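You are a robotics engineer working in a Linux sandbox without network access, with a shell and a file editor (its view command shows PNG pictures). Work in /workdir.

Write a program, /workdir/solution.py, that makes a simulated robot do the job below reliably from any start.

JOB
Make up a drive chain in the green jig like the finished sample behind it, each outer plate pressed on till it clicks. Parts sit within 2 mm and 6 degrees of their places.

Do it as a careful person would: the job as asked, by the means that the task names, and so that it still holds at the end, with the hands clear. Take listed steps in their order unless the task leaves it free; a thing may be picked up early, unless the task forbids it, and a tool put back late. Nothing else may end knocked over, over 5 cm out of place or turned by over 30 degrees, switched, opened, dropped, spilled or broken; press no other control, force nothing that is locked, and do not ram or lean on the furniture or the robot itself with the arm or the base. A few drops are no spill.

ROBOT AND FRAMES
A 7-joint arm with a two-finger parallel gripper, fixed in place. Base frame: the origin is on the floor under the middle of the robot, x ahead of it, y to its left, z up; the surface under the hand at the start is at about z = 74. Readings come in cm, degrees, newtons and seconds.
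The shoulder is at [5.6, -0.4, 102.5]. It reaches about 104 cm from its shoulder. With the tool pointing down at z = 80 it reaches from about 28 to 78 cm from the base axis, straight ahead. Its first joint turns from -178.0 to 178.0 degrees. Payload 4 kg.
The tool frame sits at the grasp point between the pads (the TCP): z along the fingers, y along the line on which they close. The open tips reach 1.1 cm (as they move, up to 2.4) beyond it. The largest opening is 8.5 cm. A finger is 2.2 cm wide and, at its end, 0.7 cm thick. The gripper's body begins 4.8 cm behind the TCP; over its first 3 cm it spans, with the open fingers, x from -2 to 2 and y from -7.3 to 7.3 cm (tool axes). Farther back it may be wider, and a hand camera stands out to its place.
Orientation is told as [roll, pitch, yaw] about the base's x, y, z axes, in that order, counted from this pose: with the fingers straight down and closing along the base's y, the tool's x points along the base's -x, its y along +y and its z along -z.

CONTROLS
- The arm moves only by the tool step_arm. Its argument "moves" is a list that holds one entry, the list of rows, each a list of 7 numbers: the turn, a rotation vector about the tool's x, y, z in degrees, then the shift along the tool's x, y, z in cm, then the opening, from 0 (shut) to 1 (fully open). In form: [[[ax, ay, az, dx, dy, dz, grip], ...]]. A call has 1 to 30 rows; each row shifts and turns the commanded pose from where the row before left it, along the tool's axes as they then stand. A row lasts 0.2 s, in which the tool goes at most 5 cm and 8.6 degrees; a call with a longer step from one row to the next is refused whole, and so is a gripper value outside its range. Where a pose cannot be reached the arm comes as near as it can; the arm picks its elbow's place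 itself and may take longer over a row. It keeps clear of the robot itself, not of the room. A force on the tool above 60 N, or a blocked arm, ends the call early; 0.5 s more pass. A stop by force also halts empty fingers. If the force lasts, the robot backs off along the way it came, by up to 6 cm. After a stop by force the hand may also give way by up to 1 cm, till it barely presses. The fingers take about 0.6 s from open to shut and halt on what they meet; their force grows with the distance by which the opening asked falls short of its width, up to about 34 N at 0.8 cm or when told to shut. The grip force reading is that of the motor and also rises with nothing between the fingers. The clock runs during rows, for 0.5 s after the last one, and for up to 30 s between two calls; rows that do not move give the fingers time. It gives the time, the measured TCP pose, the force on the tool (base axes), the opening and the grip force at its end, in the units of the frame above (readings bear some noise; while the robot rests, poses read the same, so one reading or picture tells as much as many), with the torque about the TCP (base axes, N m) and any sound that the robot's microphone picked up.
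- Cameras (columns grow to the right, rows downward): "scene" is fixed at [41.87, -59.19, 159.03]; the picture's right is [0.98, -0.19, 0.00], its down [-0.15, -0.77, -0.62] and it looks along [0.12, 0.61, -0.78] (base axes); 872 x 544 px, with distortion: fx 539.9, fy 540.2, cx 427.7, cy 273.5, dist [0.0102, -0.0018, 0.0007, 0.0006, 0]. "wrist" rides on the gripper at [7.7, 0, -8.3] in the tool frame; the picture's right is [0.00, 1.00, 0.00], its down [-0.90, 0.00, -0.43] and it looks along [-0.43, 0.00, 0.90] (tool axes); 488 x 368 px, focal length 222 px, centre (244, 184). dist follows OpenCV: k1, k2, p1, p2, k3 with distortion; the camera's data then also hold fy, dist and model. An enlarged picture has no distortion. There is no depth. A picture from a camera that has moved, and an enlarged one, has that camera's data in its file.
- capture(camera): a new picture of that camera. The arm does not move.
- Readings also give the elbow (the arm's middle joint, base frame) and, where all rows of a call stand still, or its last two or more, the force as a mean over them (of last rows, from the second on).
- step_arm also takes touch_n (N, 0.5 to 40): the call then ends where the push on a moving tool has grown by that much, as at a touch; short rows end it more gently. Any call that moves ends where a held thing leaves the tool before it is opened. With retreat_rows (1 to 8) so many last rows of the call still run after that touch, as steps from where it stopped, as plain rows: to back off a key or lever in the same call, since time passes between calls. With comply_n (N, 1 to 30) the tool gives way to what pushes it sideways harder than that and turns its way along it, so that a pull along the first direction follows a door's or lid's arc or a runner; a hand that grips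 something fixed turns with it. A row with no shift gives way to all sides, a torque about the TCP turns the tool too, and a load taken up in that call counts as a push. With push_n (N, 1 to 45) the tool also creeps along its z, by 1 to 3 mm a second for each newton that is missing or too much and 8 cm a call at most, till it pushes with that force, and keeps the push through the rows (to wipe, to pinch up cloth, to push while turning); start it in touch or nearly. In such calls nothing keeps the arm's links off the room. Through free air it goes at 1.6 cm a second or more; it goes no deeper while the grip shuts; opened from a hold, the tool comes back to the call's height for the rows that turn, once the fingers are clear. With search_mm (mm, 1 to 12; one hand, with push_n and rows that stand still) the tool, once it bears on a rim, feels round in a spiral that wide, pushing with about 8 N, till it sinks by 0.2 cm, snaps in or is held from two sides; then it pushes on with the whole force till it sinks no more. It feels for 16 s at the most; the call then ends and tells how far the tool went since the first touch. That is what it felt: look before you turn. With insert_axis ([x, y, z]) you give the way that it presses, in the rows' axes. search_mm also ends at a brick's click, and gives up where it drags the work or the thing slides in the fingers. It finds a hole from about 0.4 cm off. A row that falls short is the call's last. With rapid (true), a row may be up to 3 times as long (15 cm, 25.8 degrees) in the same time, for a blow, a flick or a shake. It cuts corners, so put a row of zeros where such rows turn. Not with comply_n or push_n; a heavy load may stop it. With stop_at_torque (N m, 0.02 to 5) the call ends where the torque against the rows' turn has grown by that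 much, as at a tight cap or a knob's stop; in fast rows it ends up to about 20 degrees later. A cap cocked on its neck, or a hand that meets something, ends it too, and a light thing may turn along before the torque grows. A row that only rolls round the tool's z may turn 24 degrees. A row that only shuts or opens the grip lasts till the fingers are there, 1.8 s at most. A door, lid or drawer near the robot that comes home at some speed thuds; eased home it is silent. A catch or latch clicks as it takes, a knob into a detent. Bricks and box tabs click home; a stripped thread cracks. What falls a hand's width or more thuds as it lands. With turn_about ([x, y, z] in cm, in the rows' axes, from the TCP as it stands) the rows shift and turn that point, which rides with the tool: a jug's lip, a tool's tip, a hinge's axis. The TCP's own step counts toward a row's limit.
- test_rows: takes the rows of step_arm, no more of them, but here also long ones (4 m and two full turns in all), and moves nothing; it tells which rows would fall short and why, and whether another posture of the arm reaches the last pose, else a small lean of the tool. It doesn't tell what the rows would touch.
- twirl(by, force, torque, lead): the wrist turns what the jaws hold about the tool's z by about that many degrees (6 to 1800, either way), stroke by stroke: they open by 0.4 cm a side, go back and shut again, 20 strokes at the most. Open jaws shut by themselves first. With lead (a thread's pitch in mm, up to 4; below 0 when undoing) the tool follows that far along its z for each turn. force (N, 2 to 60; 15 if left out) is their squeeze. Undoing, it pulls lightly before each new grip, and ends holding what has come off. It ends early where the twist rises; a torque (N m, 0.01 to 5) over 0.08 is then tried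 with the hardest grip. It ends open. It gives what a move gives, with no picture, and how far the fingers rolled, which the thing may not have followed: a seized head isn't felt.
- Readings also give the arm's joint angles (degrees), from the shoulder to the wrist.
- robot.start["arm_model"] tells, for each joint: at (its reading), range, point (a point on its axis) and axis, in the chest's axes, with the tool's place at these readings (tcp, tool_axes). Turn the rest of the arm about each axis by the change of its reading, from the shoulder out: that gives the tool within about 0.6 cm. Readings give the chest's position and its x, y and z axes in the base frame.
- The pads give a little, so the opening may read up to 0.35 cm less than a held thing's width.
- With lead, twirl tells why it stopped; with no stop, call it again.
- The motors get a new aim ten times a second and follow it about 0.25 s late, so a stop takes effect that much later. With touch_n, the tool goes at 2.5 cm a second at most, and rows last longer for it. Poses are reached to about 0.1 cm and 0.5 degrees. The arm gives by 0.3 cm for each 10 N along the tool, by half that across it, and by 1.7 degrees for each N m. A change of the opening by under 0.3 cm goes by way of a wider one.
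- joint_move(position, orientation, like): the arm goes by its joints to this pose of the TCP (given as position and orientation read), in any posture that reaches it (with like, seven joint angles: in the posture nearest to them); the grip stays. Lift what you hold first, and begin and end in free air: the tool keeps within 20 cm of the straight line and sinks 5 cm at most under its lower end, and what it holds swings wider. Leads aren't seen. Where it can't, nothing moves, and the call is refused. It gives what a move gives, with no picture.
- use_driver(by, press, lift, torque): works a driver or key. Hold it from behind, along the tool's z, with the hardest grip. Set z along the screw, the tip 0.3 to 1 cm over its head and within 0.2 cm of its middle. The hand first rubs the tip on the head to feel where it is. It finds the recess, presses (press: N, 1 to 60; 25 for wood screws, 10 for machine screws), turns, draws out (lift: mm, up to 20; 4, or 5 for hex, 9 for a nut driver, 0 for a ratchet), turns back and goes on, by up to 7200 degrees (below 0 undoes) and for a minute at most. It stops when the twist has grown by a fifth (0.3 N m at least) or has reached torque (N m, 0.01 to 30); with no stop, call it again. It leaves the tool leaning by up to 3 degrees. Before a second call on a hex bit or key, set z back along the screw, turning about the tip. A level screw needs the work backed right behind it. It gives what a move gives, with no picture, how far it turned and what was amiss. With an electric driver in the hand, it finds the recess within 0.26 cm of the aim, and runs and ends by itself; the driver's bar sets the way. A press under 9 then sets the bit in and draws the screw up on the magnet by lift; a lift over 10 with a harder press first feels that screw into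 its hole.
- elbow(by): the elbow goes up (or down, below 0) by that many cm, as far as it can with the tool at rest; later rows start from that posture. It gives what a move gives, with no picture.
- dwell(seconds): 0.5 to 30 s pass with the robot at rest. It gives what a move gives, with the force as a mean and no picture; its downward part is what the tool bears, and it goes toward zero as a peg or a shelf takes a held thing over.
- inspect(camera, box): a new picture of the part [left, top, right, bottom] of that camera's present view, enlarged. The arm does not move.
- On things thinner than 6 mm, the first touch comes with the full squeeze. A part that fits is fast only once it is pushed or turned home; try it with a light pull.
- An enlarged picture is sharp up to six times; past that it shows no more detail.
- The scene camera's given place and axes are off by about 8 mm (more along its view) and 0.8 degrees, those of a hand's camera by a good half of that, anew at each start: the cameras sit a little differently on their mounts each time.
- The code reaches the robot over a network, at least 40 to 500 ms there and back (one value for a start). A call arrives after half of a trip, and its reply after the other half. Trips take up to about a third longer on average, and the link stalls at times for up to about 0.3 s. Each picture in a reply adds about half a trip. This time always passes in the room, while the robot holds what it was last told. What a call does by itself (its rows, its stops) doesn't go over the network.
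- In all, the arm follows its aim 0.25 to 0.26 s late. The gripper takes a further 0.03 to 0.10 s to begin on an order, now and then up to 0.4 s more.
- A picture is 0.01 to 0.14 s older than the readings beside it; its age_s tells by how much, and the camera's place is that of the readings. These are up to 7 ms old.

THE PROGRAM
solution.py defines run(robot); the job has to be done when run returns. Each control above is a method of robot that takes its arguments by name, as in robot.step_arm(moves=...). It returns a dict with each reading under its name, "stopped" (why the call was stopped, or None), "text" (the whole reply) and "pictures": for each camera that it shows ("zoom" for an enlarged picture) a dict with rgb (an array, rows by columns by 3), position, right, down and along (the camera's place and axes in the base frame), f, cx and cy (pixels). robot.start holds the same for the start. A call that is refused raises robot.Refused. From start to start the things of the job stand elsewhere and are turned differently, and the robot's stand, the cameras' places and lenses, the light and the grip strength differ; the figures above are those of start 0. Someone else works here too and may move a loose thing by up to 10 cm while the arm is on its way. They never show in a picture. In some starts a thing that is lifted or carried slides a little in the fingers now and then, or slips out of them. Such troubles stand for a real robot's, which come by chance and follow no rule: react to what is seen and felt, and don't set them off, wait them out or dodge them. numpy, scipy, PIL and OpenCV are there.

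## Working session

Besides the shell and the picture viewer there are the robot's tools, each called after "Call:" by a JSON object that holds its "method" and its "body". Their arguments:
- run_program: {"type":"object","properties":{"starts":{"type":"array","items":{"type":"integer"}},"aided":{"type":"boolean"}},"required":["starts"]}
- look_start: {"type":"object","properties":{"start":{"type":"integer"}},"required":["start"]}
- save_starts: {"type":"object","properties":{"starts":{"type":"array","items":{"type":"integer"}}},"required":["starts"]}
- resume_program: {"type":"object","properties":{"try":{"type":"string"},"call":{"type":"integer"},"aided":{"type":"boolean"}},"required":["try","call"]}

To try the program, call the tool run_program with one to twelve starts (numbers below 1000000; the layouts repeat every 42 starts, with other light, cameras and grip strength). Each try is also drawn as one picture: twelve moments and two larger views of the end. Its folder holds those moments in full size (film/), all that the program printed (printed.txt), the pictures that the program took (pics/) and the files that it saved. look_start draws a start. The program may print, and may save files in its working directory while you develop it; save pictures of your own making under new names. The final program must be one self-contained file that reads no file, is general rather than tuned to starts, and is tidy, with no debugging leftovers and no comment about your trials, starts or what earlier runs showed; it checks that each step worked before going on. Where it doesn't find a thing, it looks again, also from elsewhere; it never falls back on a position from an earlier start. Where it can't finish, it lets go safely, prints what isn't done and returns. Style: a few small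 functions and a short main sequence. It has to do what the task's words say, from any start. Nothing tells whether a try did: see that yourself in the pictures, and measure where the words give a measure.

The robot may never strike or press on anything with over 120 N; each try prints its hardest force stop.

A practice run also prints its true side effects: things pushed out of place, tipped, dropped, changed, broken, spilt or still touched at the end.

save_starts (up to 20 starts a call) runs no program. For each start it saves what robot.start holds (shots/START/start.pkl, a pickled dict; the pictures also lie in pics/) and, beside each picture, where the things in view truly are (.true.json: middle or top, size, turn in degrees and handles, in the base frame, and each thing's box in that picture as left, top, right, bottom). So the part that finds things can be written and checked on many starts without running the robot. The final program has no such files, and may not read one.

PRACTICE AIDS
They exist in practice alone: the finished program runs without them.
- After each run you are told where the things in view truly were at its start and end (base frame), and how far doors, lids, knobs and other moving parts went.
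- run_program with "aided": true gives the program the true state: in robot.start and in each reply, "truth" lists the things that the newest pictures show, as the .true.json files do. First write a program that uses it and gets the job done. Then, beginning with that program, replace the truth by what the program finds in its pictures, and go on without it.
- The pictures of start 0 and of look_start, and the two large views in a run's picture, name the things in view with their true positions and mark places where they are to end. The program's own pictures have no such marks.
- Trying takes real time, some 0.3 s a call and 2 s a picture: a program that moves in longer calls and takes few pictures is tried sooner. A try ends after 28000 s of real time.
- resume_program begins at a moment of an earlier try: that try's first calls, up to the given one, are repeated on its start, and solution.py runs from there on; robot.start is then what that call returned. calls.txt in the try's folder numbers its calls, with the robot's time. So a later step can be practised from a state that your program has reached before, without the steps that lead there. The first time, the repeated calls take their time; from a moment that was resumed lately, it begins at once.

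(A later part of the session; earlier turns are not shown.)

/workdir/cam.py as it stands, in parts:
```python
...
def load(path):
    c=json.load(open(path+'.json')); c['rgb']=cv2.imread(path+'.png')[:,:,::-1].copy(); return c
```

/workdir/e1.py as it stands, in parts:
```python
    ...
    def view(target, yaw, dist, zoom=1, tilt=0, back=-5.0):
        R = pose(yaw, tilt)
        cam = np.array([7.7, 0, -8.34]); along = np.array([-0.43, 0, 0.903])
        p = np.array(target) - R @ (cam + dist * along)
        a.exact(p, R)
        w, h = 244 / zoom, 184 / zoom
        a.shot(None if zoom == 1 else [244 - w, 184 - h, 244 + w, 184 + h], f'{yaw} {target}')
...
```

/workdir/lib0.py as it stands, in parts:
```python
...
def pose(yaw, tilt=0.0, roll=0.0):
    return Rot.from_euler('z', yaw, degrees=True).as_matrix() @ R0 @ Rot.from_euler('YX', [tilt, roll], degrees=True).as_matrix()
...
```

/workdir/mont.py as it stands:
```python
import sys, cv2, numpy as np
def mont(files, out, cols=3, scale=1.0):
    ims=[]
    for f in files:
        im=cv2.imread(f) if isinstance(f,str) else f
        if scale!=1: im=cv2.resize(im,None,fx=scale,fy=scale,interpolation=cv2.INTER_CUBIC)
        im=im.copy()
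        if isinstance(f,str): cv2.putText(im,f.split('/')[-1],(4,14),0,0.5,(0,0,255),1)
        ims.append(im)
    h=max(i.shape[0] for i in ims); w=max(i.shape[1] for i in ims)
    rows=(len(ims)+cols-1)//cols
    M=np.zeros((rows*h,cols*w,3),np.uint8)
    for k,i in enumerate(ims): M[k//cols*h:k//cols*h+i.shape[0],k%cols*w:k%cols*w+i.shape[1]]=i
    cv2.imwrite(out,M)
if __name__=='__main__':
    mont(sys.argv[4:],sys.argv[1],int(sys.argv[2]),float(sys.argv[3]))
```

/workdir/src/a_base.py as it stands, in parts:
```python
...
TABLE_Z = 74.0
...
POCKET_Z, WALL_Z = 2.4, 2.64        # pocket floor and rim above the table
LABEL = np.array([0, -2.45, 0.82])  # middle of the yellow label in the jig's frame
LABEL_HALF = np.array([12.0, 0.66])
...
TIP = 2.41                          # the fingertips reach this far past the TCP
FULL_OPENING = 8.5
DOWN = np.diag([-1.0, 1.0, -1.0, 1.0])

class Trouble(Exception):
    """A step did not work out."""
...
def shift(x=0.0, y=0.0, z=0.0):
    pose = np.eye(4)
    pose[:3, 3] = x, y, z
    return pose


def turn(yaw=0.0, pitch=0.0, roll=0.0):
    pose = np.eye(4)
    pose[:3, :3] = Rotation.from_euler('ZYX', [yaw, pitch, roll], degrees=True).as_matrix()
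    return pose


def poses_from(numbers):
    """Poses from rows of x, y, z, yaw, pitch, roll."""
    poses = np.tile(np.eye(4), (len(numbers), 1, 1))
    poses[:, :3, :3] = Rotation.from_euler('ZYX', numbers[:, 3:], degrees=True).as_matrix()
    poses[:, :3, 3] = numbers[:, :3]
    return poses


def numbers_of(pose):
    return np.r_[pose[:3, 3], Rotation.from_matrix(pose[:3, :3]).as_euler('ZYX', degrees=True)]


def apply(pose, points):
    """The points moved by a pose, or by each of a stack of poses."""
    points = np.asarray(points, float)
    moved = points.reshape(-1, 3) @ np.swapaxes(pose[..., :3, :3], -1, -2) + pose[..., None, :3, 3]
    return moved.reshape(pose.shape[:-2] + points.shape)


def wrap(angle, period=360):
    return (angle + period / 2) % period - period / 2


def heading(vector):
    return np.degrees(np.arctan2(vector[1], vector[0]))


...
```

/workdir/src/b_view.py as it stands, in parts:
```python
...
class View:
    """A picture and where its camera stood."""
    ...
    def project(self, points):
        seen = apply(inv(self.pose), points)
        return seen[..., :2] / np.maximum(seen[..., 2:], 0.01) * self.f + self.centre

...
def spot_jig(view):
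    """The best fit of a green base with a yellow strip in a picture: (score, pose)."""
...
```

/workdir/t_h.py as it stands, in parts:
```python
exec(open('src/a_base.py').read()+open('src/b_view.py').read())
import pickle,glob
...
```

View /workdir/v/b.png

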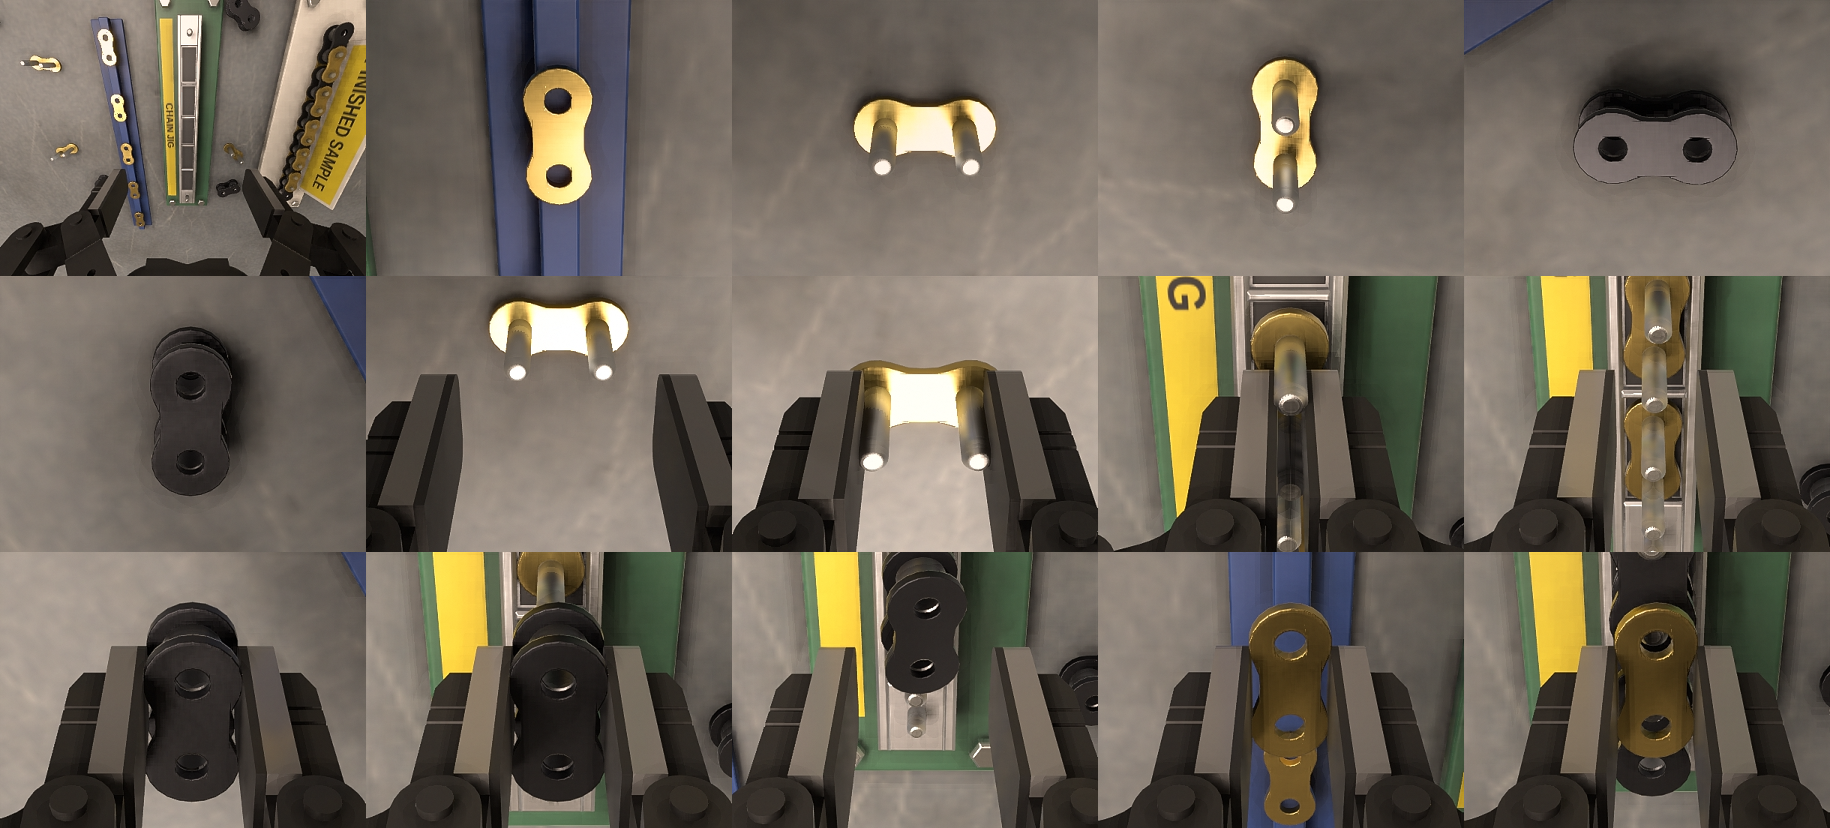

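```bash
cd /workdir; cat > src/c_match.py <<'EOF'

# ---------------------------------------------------------------- the parts and their looks

def strokes(points, aside=0.0):
    """Edge pieces between successive points: start, end and sideways offset of a round flank."""
    return np.column_stack([points[:-1], points[1:], np.full(len(points) - 1, aside)])


def arc(x, y, z, radius, start, end, pieces):
    angles = np.radians(np.linspace(start, end, pieces + 1))
    return strokes([x, y, z] + radius * np.column_stack([np.cos(angles), np.sin(angles), 0 * angles]))


def both_ends(*edges):
    half = np.vstack(edges)
    return np.vstack([half, half * [-1, -1, 1, -1, -1, 1, 1]])


def outline(lobe, waist, z):
    """One end and one flank of a side plate."""
    bend = ((PITCH / 2) ** 2 + waist ** 2 - lobe ** 2) / (2 * (lobe - waist))
    past = np.degrees(np.arcsin(PITCH / 2 / (bend + lobe)))
    return np.vstack([arc(PITCH / 2, 0, z, lobe, -90 - past, 90 + past, 20),
                      arc(0, waist + bend, z, bend, -90 - past, -90 + past, 6)])


def ring(radius, z):
    return arc(PITCH / 2, 0, z, radius, 0, 360, 16)


def flanks(radius, low, high):
    axis = np.linspace([PITCH / 2, 0, low], [PITCH / 2, 0, high], 7)
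    return np.vstack([strokes(axis, radius), strokes(axis, -radius)])


Kind = namedtuple('Kind', 'name lobe height grip edges')
PIN_LINK = Kind('pin link', 0.77, 2.24, 0.6,
                both_ends(outline(0.77, 0.59, PLATE), ring(0.2, 2.24), flanks(0.3, 0.4, 2.1)))
ROLLER_LINK = Kind('roller link', 0.9, 1.43, 1.8,
                   both_ends(outline(0.9, 0.69, 1.43), ring(0.325, 1.43)))
OUTER_PLATE = Kind('outer plate', 0.77, PLATE, 1.55,
                   both_ends(outline(0.77, 0.59, PLATE), ring(0.315, PLATE)))


def edge_field(view, blur):
    """Each pixel's edge direction as a doubled angle, scaled by the contrast round about."""
    smooth = cv2.GaussianBlur(np.log(view.rgb + 12), (0, 0), blur)
    across, down = (cv2.Sobel(smooth, -1, *order) * blur / 8 for order in ((1, 0), (0, 1)))
    strength = (across ** 2 + down ** 2).mean(2)
    field = np.dstack([(across ** 2 - down ** 2).mean(2), (2 * across * down).mean(2)])
    around = 0.5 * strength + cv2.GaussianBlur(strength, (0, 0), 3 * blur) + 0.02 ** 2
    return field / around[..., None]


def edge_scores(view, field, edges, poses):
    """For each pose, how well the picture bears out the edges: near 0 for no likeness."""
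    start, end = (view.project(apply(poses, edges[:, i:i + 3])) @ [1, 1j] for i in (0, 3))
    normal = 1j * (end - start) / (abs(end - start) + 1e-6)
    spots = (start + end) / 2 + normal * edges[:, 6] * view.scale(poses[0, :3, 3])
    seen = cv2.remap(field, np.float32(spots.real), np.float32(spots.imag), cv2.INTER_LINEAR)
    return ((seen @ [1, -1j]) * normal ** 2).real.mean(1)


def match(view, edges, guess, spread, tries=3000):
    """The best pose within ±spread (x, y, z, yaw, pitch, roll) of a guess: (score, pose)."""
    random = np.random.default_rng(0)
    spread = np.array(spread, float)
    scale = view.scale(guess[:3, 3])
    offsets = random.uniform(-1, 1, (tries, 6)) * spread
    offsets[0] = 0
    for blur, keep in ((0.11, 60), (0.07, 30), (0.045, 15), (0.03, 8), (0.022, 4)):
        field = edge_field(view, max(blur * scale, 0.9))
        for step in (1.2, 0.7, 0.4):
            scores = edge_scores(view, field, edges, guess @ poses_from(offsets))
            best = offsets[np.argsort(-scores)[:keep]]
            noise = random.normal(0, blur * step, (360, 6)) * [1, 1, 1, 40, 40, 40]
            offsets = np.vstack([best, np.clip(best[np.arange(360) % keep] + noise, -spread, spread)])
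    return scores.max(), guess @ poses_from(best)[0]
EOF
cat > dev.py <<'EOF'
import glob, pickle, json, time, sys
src=''.join(open(f).read() for f in sorted(glob.glob('/workdir/src/[a-y]_*.py')))
exec(compile(src,'solution_src','exec'))
from mont import mont
def draw(view, edges, pose, colour=(0,0,255), im=None):
    im = np.ascontiguousarray(view.rgb[:,:,::-1].astype(np.uint8)) if im is None else im
    a,b=(view.project(apply(pose, edges[:, i:i + 3])) @ [1, 1j] for i in (0, 3))
    n=1j*(b-a)/(abs(b-a)+1e-6); s=(a+b)/2+n*edges[:,6]*view.scale(pose[:3,3])
    for p in s: cv2.circle(im,(int(round(p.real*8)),int(round(p.imag*8))),10,colour,-1,cv2.LINE_AA,3)
    return im
def text(im,t,row=0): cv2.putText(im,t,(4,16+18*row),0,0.55,(0,255,0),1,cv2.LINE_AA); return im
def loadpic(path):
    c=json.load(open(path+'.json')); c['rgb']=cv2.imread(path+'.png')[:,:,::-1].copy(); return c
np.set_printoptions(precision=2,suppress=True,linewidth=170)
EOF
cat > t1.py <<'EOF'
from dev import *
S=pickle.load(open('runs/004_start0/shots.pkl','rb')); S6=pickle.load(open('runs/006_start0/shots.pkl','rb'))
M=shift(-0.15,-0.14,-0.08); M[:3,:3]=Rotation.from_rotvec(np.radians([.25,-.09,-.04])).as_matrix()
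a=np.radians(25.5); M[:3,3]+=-0.22*np.array([0,-np.sin(a),np.cos(a)])
ims=[]
for s,p in ((S[16],(60.5,-1.9,75.2)),(S[21],(60.5,-1.9,75.2)),(S[17],(51.2,-2,74)),(S[19],(51.2,-2,74)),(S[18],(55.1,-8.2,74)),(S[20],(55.1,-8.2,74)),(S6[7],(52.1,9.7,74)),(S6[21],(47.4,-19.2,74))):
    v=View(s,M); out=[]
    for k in (PIN_LINK,ROLLER_LINK,OUTER_PLATE):
        t=time.time(); sc,po=match(v,k.edges,shift(p[0]+.5,p[1]-.4,p[2]),(1.2,1.2,0,90,0,0)); out.append((sc,k,po))
    sc,k,po=max(out,key=lambda o:o[0]); print([round(o[0],2) for o in out],k.name,numbers_of(po),round(time.time()-t,2))
    ims.append(draw(v,k.edges,po))
mont(ims,'v/a.png',4,0.9)
EOF
timeout 200 python3 -u t1.py
```

```text
[np.float64(0.56), np.float64(0.24), np.float64(1.17)] outer plate [ 60.49  -1.98  75.2  -88.77   0.     0.  ] 0.57
[np.float64(0.55), np.float64(0.29), np.float64(1.16)] outer plate [ 60.5   -1.95  75.2  -88.77   0.     0.  ] 0.58
[np.float64(0.85), np.float64(0.25), np.float64(0.73)] pin link [51.18 -2.02 74.   18.88  0.    0.  ] 0.6
[np.float64(0.82), np.float64(0.24), np.float64(0.79)] pin link [51.19 -1.99 74.   19.23  0.    0.  ] 0.49
[np.float64(0.23), np.float64(0.93), np.float64(0.22)] roller link [55.11 -8.25 74.   59.63  0.    0.  ] 0.44
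[np.float64(0.26), np.float64(0.82), np.float64(0.17)] roller link [55.1  -8.24 74.   60.17  0.    0.  ] 0.5
[np.float64(0.78), np.float64(0.16), np.float64(0.63)] pin link [52.16  9.67 74.   -7.05  0.    0.  ] 0.42
[np.float64(0.22), np.float64(0.94), np.float64(0.23)] roller link [ 47.34 -19.18  74.    24.34   0.     0.  ] 0.49
```

View /workdir/v/a.png

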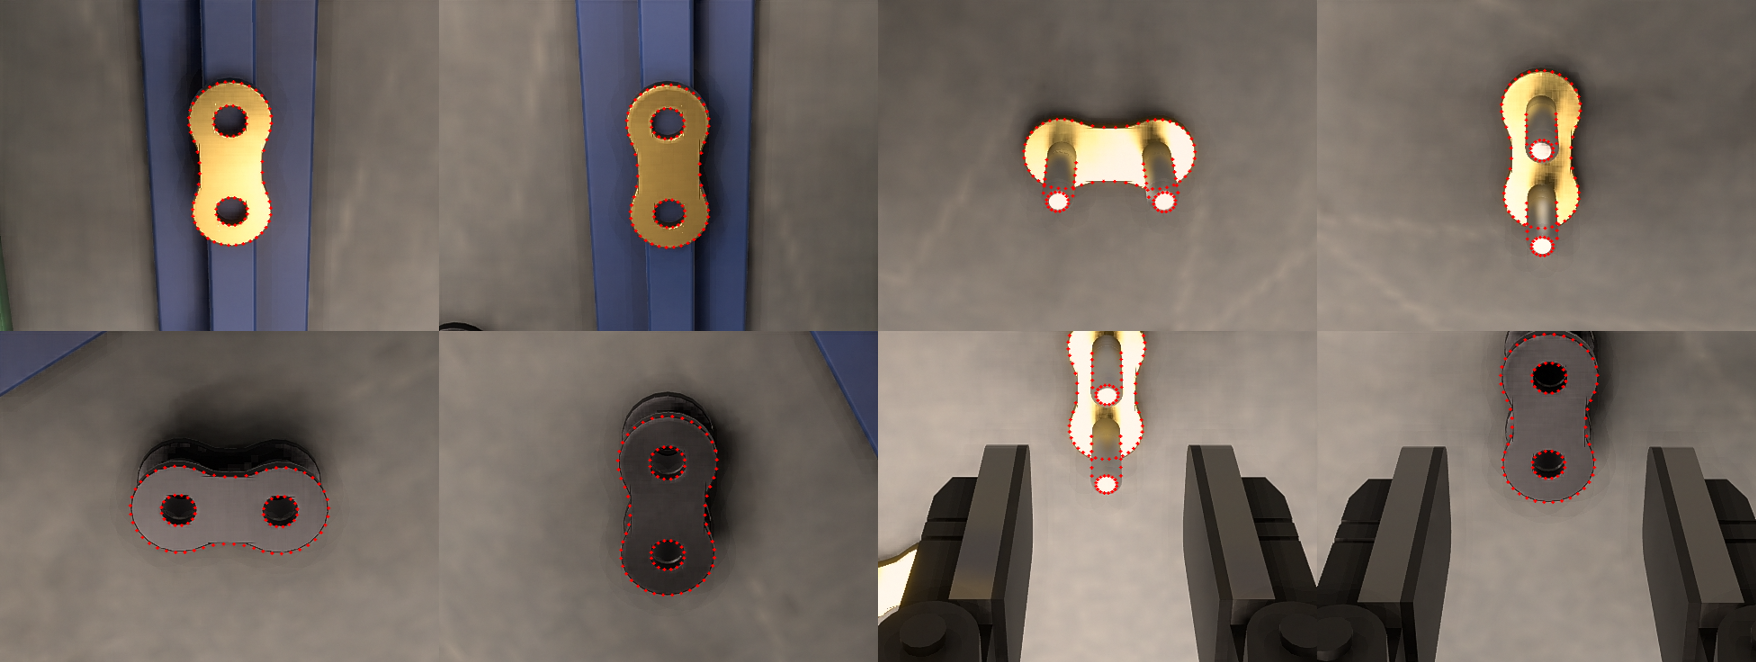

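```bash
cd /workdir; python3 - <<'EOF'
import re
s=open('src/a_base.py').read()
s=s.replace("DOWN = np.diag","SHOULDER = np.array([6.0, 0.0, 102.5])\nREACH, HAND = 72.2, 30.95           # shoulder to wrist, wrist to TCP\nCRUISE_Z = TABLE_Z + 10.5           # TCP height that clears everything on the table\nDOWN = np.diag")
open('src/a_base.py','w').write(s)
s=open('src/c_match.py').read()
s=s.replace("def edge_field(view, blur):","def edge_field(image, blur):").replace("smooth = cv2.GaussianBlur(np.log(view.rgb + 12), (0, 0), blur)","smooth = cv2.GaussianBlur(image, (0, 0), blur)")
s=s.replace("def match(view, edges, guess, spread, tries=3000):","def match(view, edges, guess, spread, tries=3000, image=None):")
s=s.replace("    random = np.random.default_rng(0)\n","    image = np.log(view.rgb + 12) if image is None else image\n    random = np.random.default_rng(0)\n").replace("edge_field(view, max","edge_field(image, max")
open('src/c_match.py','w').write(s)
EOF
cat > src/d_arm.py <<'EOF'

# ---------------------------------------------------------------- the arm

def reachable(pose):
    return norm(apply(pose, [0, 0, -HAND]) - SHOULDER, axis=-1) <= REACH


def bearing(pose):
    return heading(pose[:2, 3] - SHOULDER[:2])


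def raised(pose):
    return shift(z=max(0.0, CRUISE_Z - pose[2, 3])) @ pose


def viewpoint(target, distance):
    """A tool pose that points at the target from above, leaning outward as far as it must."""
    outward = shift(*target[:3, 3]) @ turn(bearing(target))
    for lean in range(0, 60, 2):
        pose = outward @ turn(pitch=-lean) @ inv(outward) @ target @ DOWN @ shift(z=-distance)
        if reachable(pose):
            break
    return pose


class Arm:
    """Moves the tool to poses in the base frame and takes pictures with the wrist camera."""

    def __init__(self, robot):
        self.robot = robot
        self.mount = np.eye(4)      # the wrist camera's true pose relative to the one it is told at
        self.opening = FULL_OPENING
        self.note(robot.start)

    def note(self, reply):
        self.reply = reply
        self.pose = shift(*reply['position']) @ turn(*reply['orientation'][::-1]) @ DOWN

    def play(self, rows, **options):
        """Runs rows of turn and shift; tells whether something stopped them."""
        rows = [[*map(float, row), self.opening / FULL_OPENING] for row in rows]
        for first in range(0, len(rows), 30):
            self.note(self.robot.step_arm(moves=[rows[first:first + 30]], **options))
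            if self.reply['stopped']:
                return True
        return False

    def turns_to(self, goal):
        """The tool's turns to a pose, the way round that the last joint allows, and where that ends."""
        angles = Rotation.from_matrix((inv(self.pose) @ goal)[:3, :3]).as_euler('XYZ', degrees=True)
        joint = self.reply['joint angles'][6] - wrap(bearing(goal) - bearing(self.pose))
        end = wrap(joint - angles[2])
        return np.r_[angles[:2], joint - end], end

    def move(self, goal, step=3.0, **options):
        """Goes straight to a pose; tells whether something stopped the move."""
        angles, way = self.turns_to(goal)[0], (inv(self.pose) @ goal)[:3, 3]
        count = int(max(norm(way) / step, abs(angles).sum() / 8)) + 1
        shares = np.linspace(0, 1, count + 1)[:, None]
        turned = Rotation.from_euler('XYZ', shares * angles, degrees=True)
        back = turned[:-1].inv()
        rows = np.hstack([np.degrees((back * turned[1:]).as_rotvec()), back.apply([way / count] * count)])
        return self.play(rows, **options)

    def travel(self, goal):
        """Goes to a pose by way of the cruising height."""
        for pose in (raised(self.pose), raised(goal), goal):
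            if not np.allclose(pose, self.pose, atol=0.02) and self.move(pose):
                return

    def settle(self, goal):
        """Closes in on a pose nearby."""
        for _ in range(5):
            error = inv(self.pose) @ goal
            if abs(error[:2, 3]).max() < 0.06 and abs(error[2, 3]) < 0.15 and error.trace() > 3.9998:
                return
            self.move(goal, step=1.0, comply_n=25)

    def grip(self, opening):
        self.opening = opening
        self.play([np.zeros(6)])
        return self.reply['grip_width']

    def look(self, at=None, radius=3.5):
        """The wrist camera's whole view, or the surroundings of a pose enlarged."""
        if at is None:
            return View(self.robot.capture(camera='wrist')['pictures']['wrist'], self.mount)
        camera = self.robot.start['pictures']['wrist']
        first = Arm(self.robot)
        whole = View(camera, self.mount)
        whole.pose = self.pose @ inv(first.pose) @ whole.pose
        size = np.array(camera['rgb'].shape[1::-1])
        half = size / 2 * np.clip(2 * radius * whole.scale(at[:3, 3]) / size[1], 1 / 6, 1)
        middle = np.clip(whole.project(at[:3, 3]), half, size - half)
        box = [int(edge) for edge in np.r_[middle - half, middle + half].round()]
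        return View(self.robot.inspect(camera='wrist', box=box)['pictures']['zoom'], self.mount)
EOF
cat > src/e_jig.py <<'EOF'

# ---------------------------------------------------------------- finding the jig

def label_end(jig, side):
    return jig @ shift(*LABEL) @ turn(side) @ shift(LABEL_HALF[0])


def sight_label(view, guess):
    """The pixel at which an end of the yellow label shows, or None."""
    path = [[-2.5, 1, 0], [0, 1, 0], [0, -1, 0], [-2.5, -1, 0]] * np.array([1, LABEL_HALF[1], 1])
    edges = np.vstack([strokes(np.linspace(a, b, 21)) for a, b in zip(path, path[1:])])
    yellow = np.maximum(view.rgb[..., :2].min(2) - view.rgb[..., 2], 0) / 150
    score, pose = match(view, edges, guess, (1.8, 1.8, 0, 6, 0, 0), image=np.dstack([yellow] * 3))
    return view.project(pose[:3, 3]) if score > 0.8 else None


def find_jig(arm):
    """The jig's rough pose, from the first pictures and then from right above it."""
    guesses = [spot_jig(View(picture, np.eye(4))) for picture in arm.robot.start['pictures'].values()]
    places = [pose for score, pose in sorted(guesses, key=lambda guess: -guess[0]) if score > 0.1]
    places += [turn(angle) @ shift(60, 0, TABLE_Z) @ turn(-90) for angle in (0, 35, -35)]
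    for place in places:
        arm.travel(viewpoint(place, 22))
        score, jig = spot_jig(arm.look())
        if score > 0.2:
            return jig
    raise Trouble('the jig was not found')


def calibrate(arm, rough):
    """Looks at the label's ends from all sides; sets the camera's mount and gives the jig's pose."""
    sightings = []
    for spin, distance, side in product((0, -90, -180), (20, 9), (0, 180)):
        end = label_end(rough, side)
        arm.travel(viewpoint(end @ turn(spin - side), distance))
        view = arm.look(end, 4)
        pixel = sight_label(view, end)
        if pixel is not None:
            sightings.append((view, side, pixel))
    if len(sightings) < 8:
        raise Trouble("the jig's label was not made out")

    def solution(numbers):
        return poses_from(numbers[None, :6])[0], rough @ shift(*numbers[6:8]) @ turn(numbers[8])

    def misses(numbers):
        mount, jig = solution(numbers)
        found = []
        for view, side, pixel in sightings:
            view.pose, point = view.told @ mount, label_end(jig, side)[:3, 3]
            found.append((view.project(point) - pixel) / view.scale(point))
        return np.r_[np.ravel(found), numbers[:6] * 0.01]

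    fit = least_squares(misses, least_squares(misses, np.zeros(9)).x, loss='cauchy', f_scale=0.03)
    arm.mount, jig = solution(fit.x)
    arm.residuals = fit.fun
    return jig
EOF
cat > h1.py <<'EOF'

import pickle
np.set_printoptions(precision=2, suppress=True, linewidth=170)
def run(robot):
    arm = Arm(robot)
    rough = find_jig(arm)
    jig = calibrate(arm, rough)
    print('rough', numbers_of(rough)[:4], 'jig', numbers_of(jig)[:4].round(3).tolist(), 'mount', numbers_of(arm.mount), 'res', (100 * arm.residuals[:-6]).round().astype(int))
    arm.grip(1.6)
    over = viewpoint(jig @ shift(z=WALL_Z), TIP + 1)
    arm.travel(over); arm.settle(over)
    arm.move(over @ shift(z=2), step=0.15, touch_n=4)
    print('table', round(arm.pose[2, 3] - TIP - WALL_Z, 2), arm.reply['force'])
    arm.travel(raised(arm.pose)); arm.grip(8.5)
    data = dict(jig=jig, mount=arm.mount, wide=[], zoom=[])
    done = []
    for x in (-33, -11, 11, 33):
        goal = viewpoint(jig @ shift(x, -2), 24)
        arm.travel(goal)
        r = robot.capture(camera='wrist')
        print(x, 'miss', (inv(goal) @ arm.pose)[:3, 3], arm.reply['joint angles'])
        data['wide'].append((r['pictures']['wrist'], r['truth']))
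        for t in r['truth']:
            p = shift(*t['centre'])
            if abs((inv(jig) @ p)[0, 3] - x) <= 11 or (abs(x) > 30 and (inv(jig) @ p)[0, 3] / x > 1):
                v = arm.look(p)
                data['zoom'].append((v.__dict__ | {'rgb': v.rgb.astype(np.uint8)}, t))
    pickle.dump(data, open('data.pkl', 'wb'))
EOF
cat src/[a-y]_*.py h1.py > solution.py; python3 -c "import solution"
```

```text
(no output)
```

Call:
{"method": "run_program", "body": {"starts": [0,2,17,20,33,5], "aided": true}}

```text
start 0: the program ran to its end; ended at 121 s after 83 calls; force stops 0; side effects: none; picture: runs/010_start0/film.png
truly, at the start (base frame, cm): pin link middle [52.1, 9.7, 75.1], turned -7.0 degrees; pin link middle [75.8, -2.2, 75.1], turned 140.0 degrees; pin link middle [51.2, -2.0, 75.1], turned -161.0 degrees; pin link middle [54.6, 34.0, 75.1], turned 133.0 degrees; pin link middle [47.6, 15.1, 75.1], turned 104.0 degrees; roller link middle [55.1, -8.2, 74.7], turned -120.0 degrees; roller link middle [75.6, -8.6, 74.7], turned -156.0 degrees; roller link middle [84.6, -16.0, 74.7], turned -7.0 degrees; roller link middle [47.4, -19.2, 74.7], turned -156.0 degrees; roller link middle [49.6, -33.7, 74.7], turned -177.0 degrees; roller link middle [74.5, 14.5, 74.7], turned 141.0 degrees; outer plate middle [60.3, 11.3, 75.3], turned -89.0 degrees; outer plate middle [60.4, 4.7, 75.3], turned -89.0 degrees; outer plate middle [60.5, -1.9, 75.3], turned -89.0 degrees; outer plate middle [60.7, -8.5, 75.3], turned -89.0 degrees; outer plate middle [60.8, -15.1, 75.3], turned -89.0 degrees
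truly, at the end (base frame, cm): pin link middle [52.1, 9.7, 75.1], turned -7.0 degrees; pin link middle [75.8, -2.2, 75.1], turned 140.0 degrees; pin link middle [51.2, -2.0, 75.1], turned -161.0 degrees; pin link middle [47.6, 15.1, 75.1], turned 104.0 degrees; roller link middle [55.1, -8.2, 74.7], turned -120.0 degrees; roller link middle [75.6, -8.6, 74.7], turned -156.0 degrees; roller link middle [84.6, -16.0, 74.7], turned -7.0 degrees; roller link middle [47.4, -19.2, 74.7], turned -156.0 degrees; roller link middle [49.6, -33.7, 74.7], turned -177.0 degrees; roller link middle [74.5, 14.5, 74.7], turned 141.0 degrees; outer plate middle [60.3, 11.3, 75.3], turned -89.0 degrees; outer plate middle [60.4, 4.7, 75.3], turned -89.0 degrees; outer plate middle [60.5, -1.9, 75.3], turned -89.0 degrees; outer plate middle [60.7, -8.5, 75.3], turned -89.0 degrees; outer plate middle [60.8, -15.1, 75.3], turned -89.0 degrees; plate rail middle [60.5, -1.9, 74.6], turned -89.0 degrees
rough [ 69.2   1.8  74.  -90. ] jig [69.009, 1.953, 74.0, -89.993] mount [-0.05 -0.15 -0.66  0.62 -0.4  -0.05] res [ 0 -1  0 -1  1  0  0  3 -1  1  1 -1 -1  1  3  0  0  0 -1 -4]
table 73.97 [0.0, 0.6, 0.2]
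-33 miss [-0.01 -0.07 -0.01] [20.8, 62.1, -52.2, 25.9, 46.2, 96.8, 48.6]
-11 miss [-0.03  0.14 -0.1 ] [-4.6, 56.6, -56.8, 43.8, 44.4, 94.7, 58.9]
11 miss [ 0.07 -0.08 -0.02] [-26.7, 55.3, -57.8, 48.2, 44.4, 92.8, 77.5]
33 miss [ 0.1   0.1  -0.09] [-35.7, 62.8, -54.8, 24.6, 48.4, 99.8, 105.7]

start 2: the program ran to its end; ended at 124 s after 82 calls; force stops 0; side effects: none; picture: runs/010_start2/film.png
truly, at the start (base frame, cm): pin link middle [49.3, 28.2, 75.1], turned -6.0 degrees; pin link middle [47.6, 43.1, 75.1], turned -8.0 degrees; pin link middle [69.3, 30.5, 75.1], turned -101.0 degrees; pin link middle [43.2, 62.5, 75.1], turned -140.0 degrees; pin link middle [57.5, 54.1, 75.1], turned -117.0 degrees; roller link middle [73.6, 22.5, 74.7], turned 83.0 degrees; roller link middle [85.3, 14.8, 74.7], turned 34.0 degrees; roller link middle [35.6, 17.4, 74.7], turned 79.0 degrees; roller link middle [40.0, 32.8, 74.7], turned -86.0 degrees; roller link middle [66.9, 13.8, 74.7], turned 11.0 degrees; roller link middle [58.9, -0.5, 74.7], turned -46.0 degrees; outer plate middle [55.2, 47.4, 75.3], turned -84.0 degrees; outer plate middle [55.9, 40.9, 75.3], turned -84.0 degrees; outer plate middle [56.7, 34.3, 75.3], turned -84.0 degrees; outer plate middle [57.4, 27.8, 75.3], turned -84.0 degrees; outer plate middle [58.1, 21.2, 75.3], turned -84.0 degrees
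truly, at the end (base frame, cm): pin link middle [49.3, 28.2, 75.1], turned -6.0 degrees; pin link middle [69.3, 30.5, 75.1], turned -101.0 degrees; pin link middle [43.2, 62.5, 75.1], turned -140.0 degrees; roller link middle [73.6, 22.5, 74.7], turned 83.0 degrees; roller link middle [85.3, 14.8, 74.7], turned 34.0 degrees; roller link middle [35.6, 17.4, 74.7], turned 79.0 degrees; roller link middle [40.0, 32.8, 74.7], turned -86.0 degrees; roller link middle [66.9, 13.8, 74.7], turned 11.0 degrees; roller link middle [58.9, -0.5, 74.7], turned -46.0 degrees; outer plate middle [55.9, 40.9, 75.3], turned -84.0 degrees; outer plate middle [56.7, 34.3, 75.3], turned -84.0 degrees; outer plate middle [57.4, 27.8, 75.3], turned -84.0 degrees; outer plate middle [58.1, 21.2, 75.3], turned -84.0 degrees; plate rail middle [56.7, 34.3, 74.6], turned -84.0 degrees
rough [ 64.2  37.4  74.  -90. ] jig [64.073, 36.95, 74.0, -90.022] mount [-0.02 -0.31 -0.23  0.29  0.07 -0.74] res [-4  1 -1  0  0  0  2  0 -1 -2  2  0  1  0  1  0  1  1 -2  1  0 -1]
table 73.99 [-0.3, -0.5, 1.6]
-33 miss [ 0.    0.09 -0.1 ] [57.9, 58.8, 27.1, 33.2, -26.7, 67.0, 47.6]
-11 miss [-0.    0.03 -0.06] [47.4, 56.4, 28.6, 30.8, -24.3, 87.8, 56.4]
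11 miss [-0.1  -0.06 -0.05] [35.5, 47.5, 28.9, 49.2, -21.0, 87.5, 76.2]
33 miss [-0.01 -0.07 -0.05] [19.4, 39.0, 31.0, 66.4, -19.2, 79.4, 99.3]

start 17: the program ran to its end; ended at 91 s after 82 calls; force stops 0; side effects: none; picture: runs/010_start17/film.png
truly, at the start (base frame, cm): pin link middle [65.3, 39.0, 75.1], turned -78.0 degrees; pin link middle [72.2, 30.7, 75.1], turned 142.0 degrees; pin link middle [53.7, 19.6, 75.1], turned 33.0 degrees; pin link middle [64.8, 47.2, 75.1], turned -36.0 degrees; pin link middle [89.7, 33.7, 75.1], turned -132.0 degrees; roller link middle [51.7, 3.0, 74.7], turned 102.0 degrees; roller link middle [76.1, 15.6, 74.7], turned -141.0 degrees; roller link middle [63.7, -14.6, 74.7], turned -149.0 degrees; roller link middle [65.5, -23.2, 74.7], turned -133.0 degrees; roller link middle [56.7, -18.5, 74.7], turned -18.0 degrees; roller link middle [78.2, -9.7, 74.7], turned 69.0 degrees; outer plate middle [63.0, 22.4, 75.3], turned -89.0 degrees; outer plate middle [63.1, 15.8, 75.3], turned -89.0 degrees; outer plate middle [63.1, 9.2, 75.3], turned -89.0 degrees; outer plate middle [63.2, 2.6, 75.3], turned -89.0 degrees; outer plate middle [63.2, -4.0, 75.3], turned -89.0 degrees
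truly, at the end (base frame, cm): pin link middle [65.3, 39.0, 75.1], turned -78.0 degrees; pin link middle [72.2, 30.7, 75.1], turned 142.0 degrees; pin link middle [53.7, 19.6, 75.1], turned 33.0 degrees; pin link middle [64.8, 47.2, 75.1], turned -36.0 degrees; pin link middle [89.7, 33.7, 75.1], turned -132.0 degrees; roller link middle [51.7, 3.0, 74.7], turned 102.0 degrees; roller link middle [76.1, 15.6, 74.7], turned -141.0 degrees; roller link middle [63.7, -14.6, 74.7], turned -149.0 degrees; roller link middle [65.5, -23.2, 74.7], turned -133.0 degrees; roller link middle [56.7, -18.5, 74.7], turned -18.0 degrees; roller link middle [78.2, -9.7, 74.7], turned 69.0 degrees; outer plate middle [63.0, 22.4, 75.3], turned -89.0 degrees; outer plate middle [63.1, 15.8, 75.3], turned -89.0 degrees; outer plate middle [63.1, 9.2, 75.3], turned -89.0 degrees; outer plate middle [63.2, 2.6, 75.3], turned -89.0 degrees; outer plate middle [63.2, -4.0, 75.3], turned -89.0 degrees
rough [ 69.   12.1  74.  -90. ] jig [69.032, 11.996, 74.0, -89.968] mount [ 0.27 -0.39 -0.39  0.16 -0.27 -0.45] res [ 0 -1  0  1 -2 -1  0  5  3 -2 -2  0  0  2  0  0  0 -1  1  0]
table 74.0 [-0.6, 0.4, 0.1]
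-33 miss [-0.01  0.01 -0.01] [33.5, 57.0, -12.0, 29.0, 10.5, 84.8, 50.9]
-11 miss [-0.03  0.04 -0.1 ] [17.4, 54.4, -12.3, 32.7, 10.2, 93.6, 66.1]
11 miss [-0.06  0.04  0.08] [-4.4, 46.0, -13.4, 50.4, 9.9, 84.5, 84.1]
33 miss [0.02 0.02 0.01] [-22.6, 52.7, -12.8, 36.7, 10.4, 91.3, 104.9]

start 20: the program ran to its end; ended at 93 s after 82 calls; force stops 0; side effects: none; picture: runs/010_start20/film.png
truly, at the start (base frame, cm): pin link middle [38.0, -60.6, 75.1], turned -169.0 degrees; pin link middle [50.1, -54.7, 75.1], turned 46.0 degrees; pin link middle [56.5, -52.0, 75.1], turned -103.0 degrees; pin link middle [63.1, -36.4, 75.1], turned 86.0 degrees; pin link middle [41.0, -30.0, 75.1], turned -152.0 degrees; roller link middle [25.7, -72.2, 74.7], turned 164.0 degrees; roller link middle [18.1, -76.2, 74.7], turned 22.0 degrees; roller link middle [12.6, -40.8, 74.7], turned 56.0 degrees; roller link middle [26.3, -42.3, 74.7], turned 112.0 degrees; roller link middle [10.1, -73.5, 74.7], turned -26.0 degrees; roller link middle [11.9, -61.0, 74.7], turned -134.0 degrees; outer plate middle [36.5, -46.5, 75.3], turned -138.0 degrees; outer plate middle [31.5, -50.9, 75.3], turned -138.0 degrees; outer plate middle [26.6, -55.3, 75.3], turned -138.0 degrees; outer plate middle [21.7, -59.6, 75.3], turned -138.0 degrees; outer plate middle [16.8, -64.0, 75.3], turned -138.0 degrees
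truly, at the end (base frame, cm): pin link middle [38.0, -60.6, 75.1], turned -169.0 degrees; pin link middle [50.1, -54.7, 75.1], turned 46.0 degrees; pin link middle [56.5, -52.0, 75.1], turned -103.0 degrees; pin link middle [63.1, -36.4, 75.1], turned 86.0 degrees; pin link middle [41.0, -30.0, 75.1], turned -152.0 degrees; roller link middle [25.7, -72.2, 74.7], turned 164.0 degrees; roller link middle [18.1, -76.2, 74.7], turned 22.0 degrees; roller link middle [12.6, -40.8, 74.7], turned 56.0 degrees; roller link middle [26.3, -42.3, 74.7], turned 112.0 degrees; roller link middle [10.1, -73.5, 74.7], turned -26.0 degrees; roller link middle [11.9, -61.0, 74.7], turned -134.0 degrees; outer plate middle [36.5, -46.5, 75.3], turned -138.0 degrees; outer plate middle [31.5, -50.9, 75.3], turned -138.0 degrees; outer plate middle [26.6, -55.3, 75.3], turned -138.0 degrees; outer plate middle [21.7, -59.6, 75.3], turned -138.0 degrees; outer plate middle [16.8, -64.0, 75.3], turned -138.0 degrees
rough [  36.2  -55.1   74.  -135. ] jig [36.068, -54.417, 74.0, -134.966] mount [-0.68 -0.49 -1.27  0.1   0.14 -0.79] res [ 1 -2  1  2  0  0 -1  2 -2 -2  0  1  1  1 -1  0  1 -2  0  0]
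table 73.99 [-0.2, -0.4, 0.4]
-33 miss [0.14 0.05 0.02] [-40.2, 45.6, -25.9, 53.9, 18.3, 83.9, 64.7]
-11 miss [-0.07  0.05  0.08] [-63.5, 43.1, -27.3, 59.3, 18.5, 81.4, 85.2]
11 miss [ 0.   -0.03  0.15] [-78.3, 53.3, -24.7, 38.0, 19.6, 91.4, 108.1]
33 miss [-0.13 -0.01 -0.12] [-90.6, 59.3, -23.2, 25.4, 21.0, 86.8, 125.6]

start 33: the program ran to its end; ended at 103 s after 87 calls; force stops 0; side effects: none; picture: runs/010_start33/film.png
truly, at the start (base frame, cm): pin link middle [36.7, 43.9, 75.1], turned 169.0 degrees; pin link middle [46.6, 28.7, 75.1], turned 107.0 degrees; pin link middle [56.8, 54.7, 75.1], turned 128.0 degrees; pin link middle [43.7, 58.5, 75.1], turned -123.0 degrees; pin link middle [40.6, 34.8, 75.1], turned -39.0 degrees; roller link middle [50.3, 5.8, 74.7], turned -83.0 degrees; roller link middle [85.1, 16.4, 74.7], turned 12.0 degrees; roller link middle [73.2, 24.3, 74.7], turned -68.0 degrees; roller link middle [49.9, -4.1, 74.7], turned 74.0 degrees; roller link middle [43.4, 19.3, 74.7], turned 146.0 degrees; roller link middle [67.7, 9.6, 74.7], turned 114.0 degrees; outer plate middle [58.5, 39.8, 75.3], turned -99.0 degrees; outer plate middle [57.5, 33.2, 75.3], turned -99.0 degrees; outer plate middle [56.5, 26.7, 75.3], turned -99.0 degrees; outer plate middle [55.5, 20.2, 75.3], turned -99.0 degrees; outer plate middle [54.4, 13.7, 75.3], turned -99.0 degrees
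truly, at the end (base frame, cm): pin link middle [36.7, 43.9, 75.1], turned 169.0 degrees; pin link middle [46.6, 28.7, 75.1], turned 107.0 degrees; pin link middle [56.8, 54.7, 75.1], turned 128.0 degrees; pin link middle [43.7, 58.5, 75.1], turned -123.0 degrees; pin link middle [40.6, 34.8, 75.1], turned -39.0 degrees; roller link middle [50.3, 5.8, 74.7], turned -83.0 degrees; roller link middle [85.1, 16.4, 74.7], turned 12.0 degrees; roller link middle [73.2, 24.3, 74.7], turned -68.0 degrees; roller link middle [49.9, -4.1, 74.7], turned 74.0 degrees; roller link middle [43.4, 19.3, 74.7], turned 146.0 degrees; roller link middle [67.7, 9.6, 74.7], turned 114.0 degrees; outer plate middle [58.5, 39.8, 75.3], turned -99.0 degrees; outer plate middle [57.5, 33.2, 75.3], turned -99.0 degrees; outer plate middle [56.5, 26.7, 75.3], turned -99.0 degrees; outer plate middle [55.5, 20.2, 75.3], turned -99.0 degrees; outer plate middle [54.4, 13.7, 75.3], turned -99.0 degrees
rough [ 64.1  27.3  74.  -90. ] jig [64.059, 27.072, 74.0, -89.975] mount [-0.11  0.15 -0.3  -0.02 -0.1   0.38] res [ 0  0  0  4 -1 -1  0  0 -1 -1  1  0  0  0 -1 -1 -1  1  2  0]
table 73.98 [-1.0, -0.4, 0.0]
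-33 miss [ 0.08  0.04 -0.02] [43.0, 59.6, -19.2, 26.4, 17.8, 79.4, 38.3]
-11 miss [0.01 0.05 0.07] [29.8, 56.6, -19.2, 29.5, 16.4, 93.4, 51.0]
11 miss [-0.05  0.03  0.04] [5.7, 42.6, -22.7, 58.8, 15.5, 81.2, 64.7]
33 miss [-0.09 -0.02 -0.02] [-17.1, 39.5, -22.5, 64.6, 14.8, 78.3, 86.3]

start 5: the program ran to its end; ended at 94 s after 82 calls; force stops 0; side effects: none; picture: runs/010_start5/film.png
truly, at the start (base frame, cm): pin link middle [58.8, 44.2, 75.1], turned -27.0 degrees; pin link middle [75.3, 17.5, 75.1], turned 4.0 degrees; pin link middle [48.0, 30.3, 75.1], turned 96.0 degrees; pin link middle [74.8, 34.5, 75.1], turned -37.0 degrees; pin link middle [55.7, 30.7, 75.1], turned -11.0 degrees; roller link middle [76.1, 3.0, 74.7], turned -18.0 degrees; roller link middle [51.0, 14.4, 74.7], turned 58.0 degrees; roller link middle [77.0, -15.3, 74.7], turned -84.0 degrees; roller link middle [51.2, 21.1, 74.7], turned 60.0 degrees; roller link middle [57.8, -21.7, 74.7], turned -23.0 degrees; roller link middle [42.0, -7.4, 74.7], turned -94.0 degrees; outer plate middle [59.5, 25.2, 75.3], turned -90.0 degrees; outer plate middle [59.5, 18.6, 75.3], turned -90.0 degrees; outer plate middle [59.5, 12.0, 75.3], turned -90.0 degrees; outer plate middle [59.5, 5.4, 75.3], turned -90.0 degrees; outer plate middle [59.5, -1.2, 75.3], turned -90.0 degrees
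truly, at the end (base frame, cm): pin link middle [58.8, 44.2, 75.1], turned -27.0 degrees; pin link middle [75.3, 17.5, 75.1], turned 4.0 degrees; pin link middle [48.0, 30.3, 75.1], turned 96.0 degrees; pin link middle [74.8, 34.5, 75.1], turned -37.0 degrees; pin link middle [55.7, 30.7, 75.1], turned -11.0 degrees; roller link middle [76.1, 3.0, 74.7], turned -18.0 degrees; roller link middle [51.0, 14.4, 74.7], turned 58.0 degrees; roller link middle [77.0, -15.3, 74.7], turned -84.0 degrees; roller link middle [51.2, 21.1, 74.7], turned 60.0 degrees; roller link middle [57.8, -21.7, 74.7], turned -23.0 degrees; roller link middle [42.0, -7.4, 74.7], turned -94.0 degrees; outer plate middle [59.5, 25.2, 75.3], turned -90.0 degrees; outer plate middle [59.5, 18.6, 75.3], turned -90.0 degrees; outer plate middle [59.5, 12.0, 75.3], turned -90.0 degrees; outer plate middle [59.5, 5.4, 75.3], turned -90.0 degrees; outer plate middle [59.5, -1.2, 75.3], turned -90.0 degrees
rough [ 68.8  12.1  74.  -90. ] jig [69.005, 11.931, 74.0, -90.008] mount [ 0.13  0.13  0.77 -0.63 -0.09  0.77] res [ 0 -2  1  2  0  0 -2  2 -2 -1  1  0  1  4 -1  0  1 -1  1  0]
table 73.99 [-0.1, 0.2, 0.0]
-33 miss [-0.03  0.08 -0.03] [33.6, 56.5, -10.5, 29.8, 9.0, 84.1, 51.4]
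-11 miss [ 0.12  0.03 -0.07] [17.8, 54.1, -10.8, 33.3, 8.8, 93.1, 66.0]
11 miss [ 0.07 -0.05  0.01] [-3.8, 45.6, -11.9, 50.9, 8.7, 84.2, 84.4]
33 miss [-0.    0.03 -0.06] [-22.4, 52.4, -11.5, 36.9, 9.3, 91.2, 105.4]
```

```bash
cd /workdir; cat > t2.py <<'EOF'
from dev import *
ims=[]
for s in (0,2,17,20,33,5):
    d=pickle.load(open(f'runs/010_start{s}/data.pkl','rb'))
    ims+=[p['rgb'][:,:,::-1] for p,t in d['wide']]
    if s==0: print([t for t in d['wide'][1][1] if t['name'] not in('pin link','roller link','outer plate')], d['wide'][1][1][0])
mont(ims,'v/a.png',4,0.85)
EOF
python3 t2.py
```

```text
[] {'name': 'pin link', 'centre': [52.1, 9.7, 75.1], 'size': [3.5, 1.6, 2.2], 'yaw': -7.0, 'tilt': 0, 'foot_top_z': [74.0, 76.2]}
```

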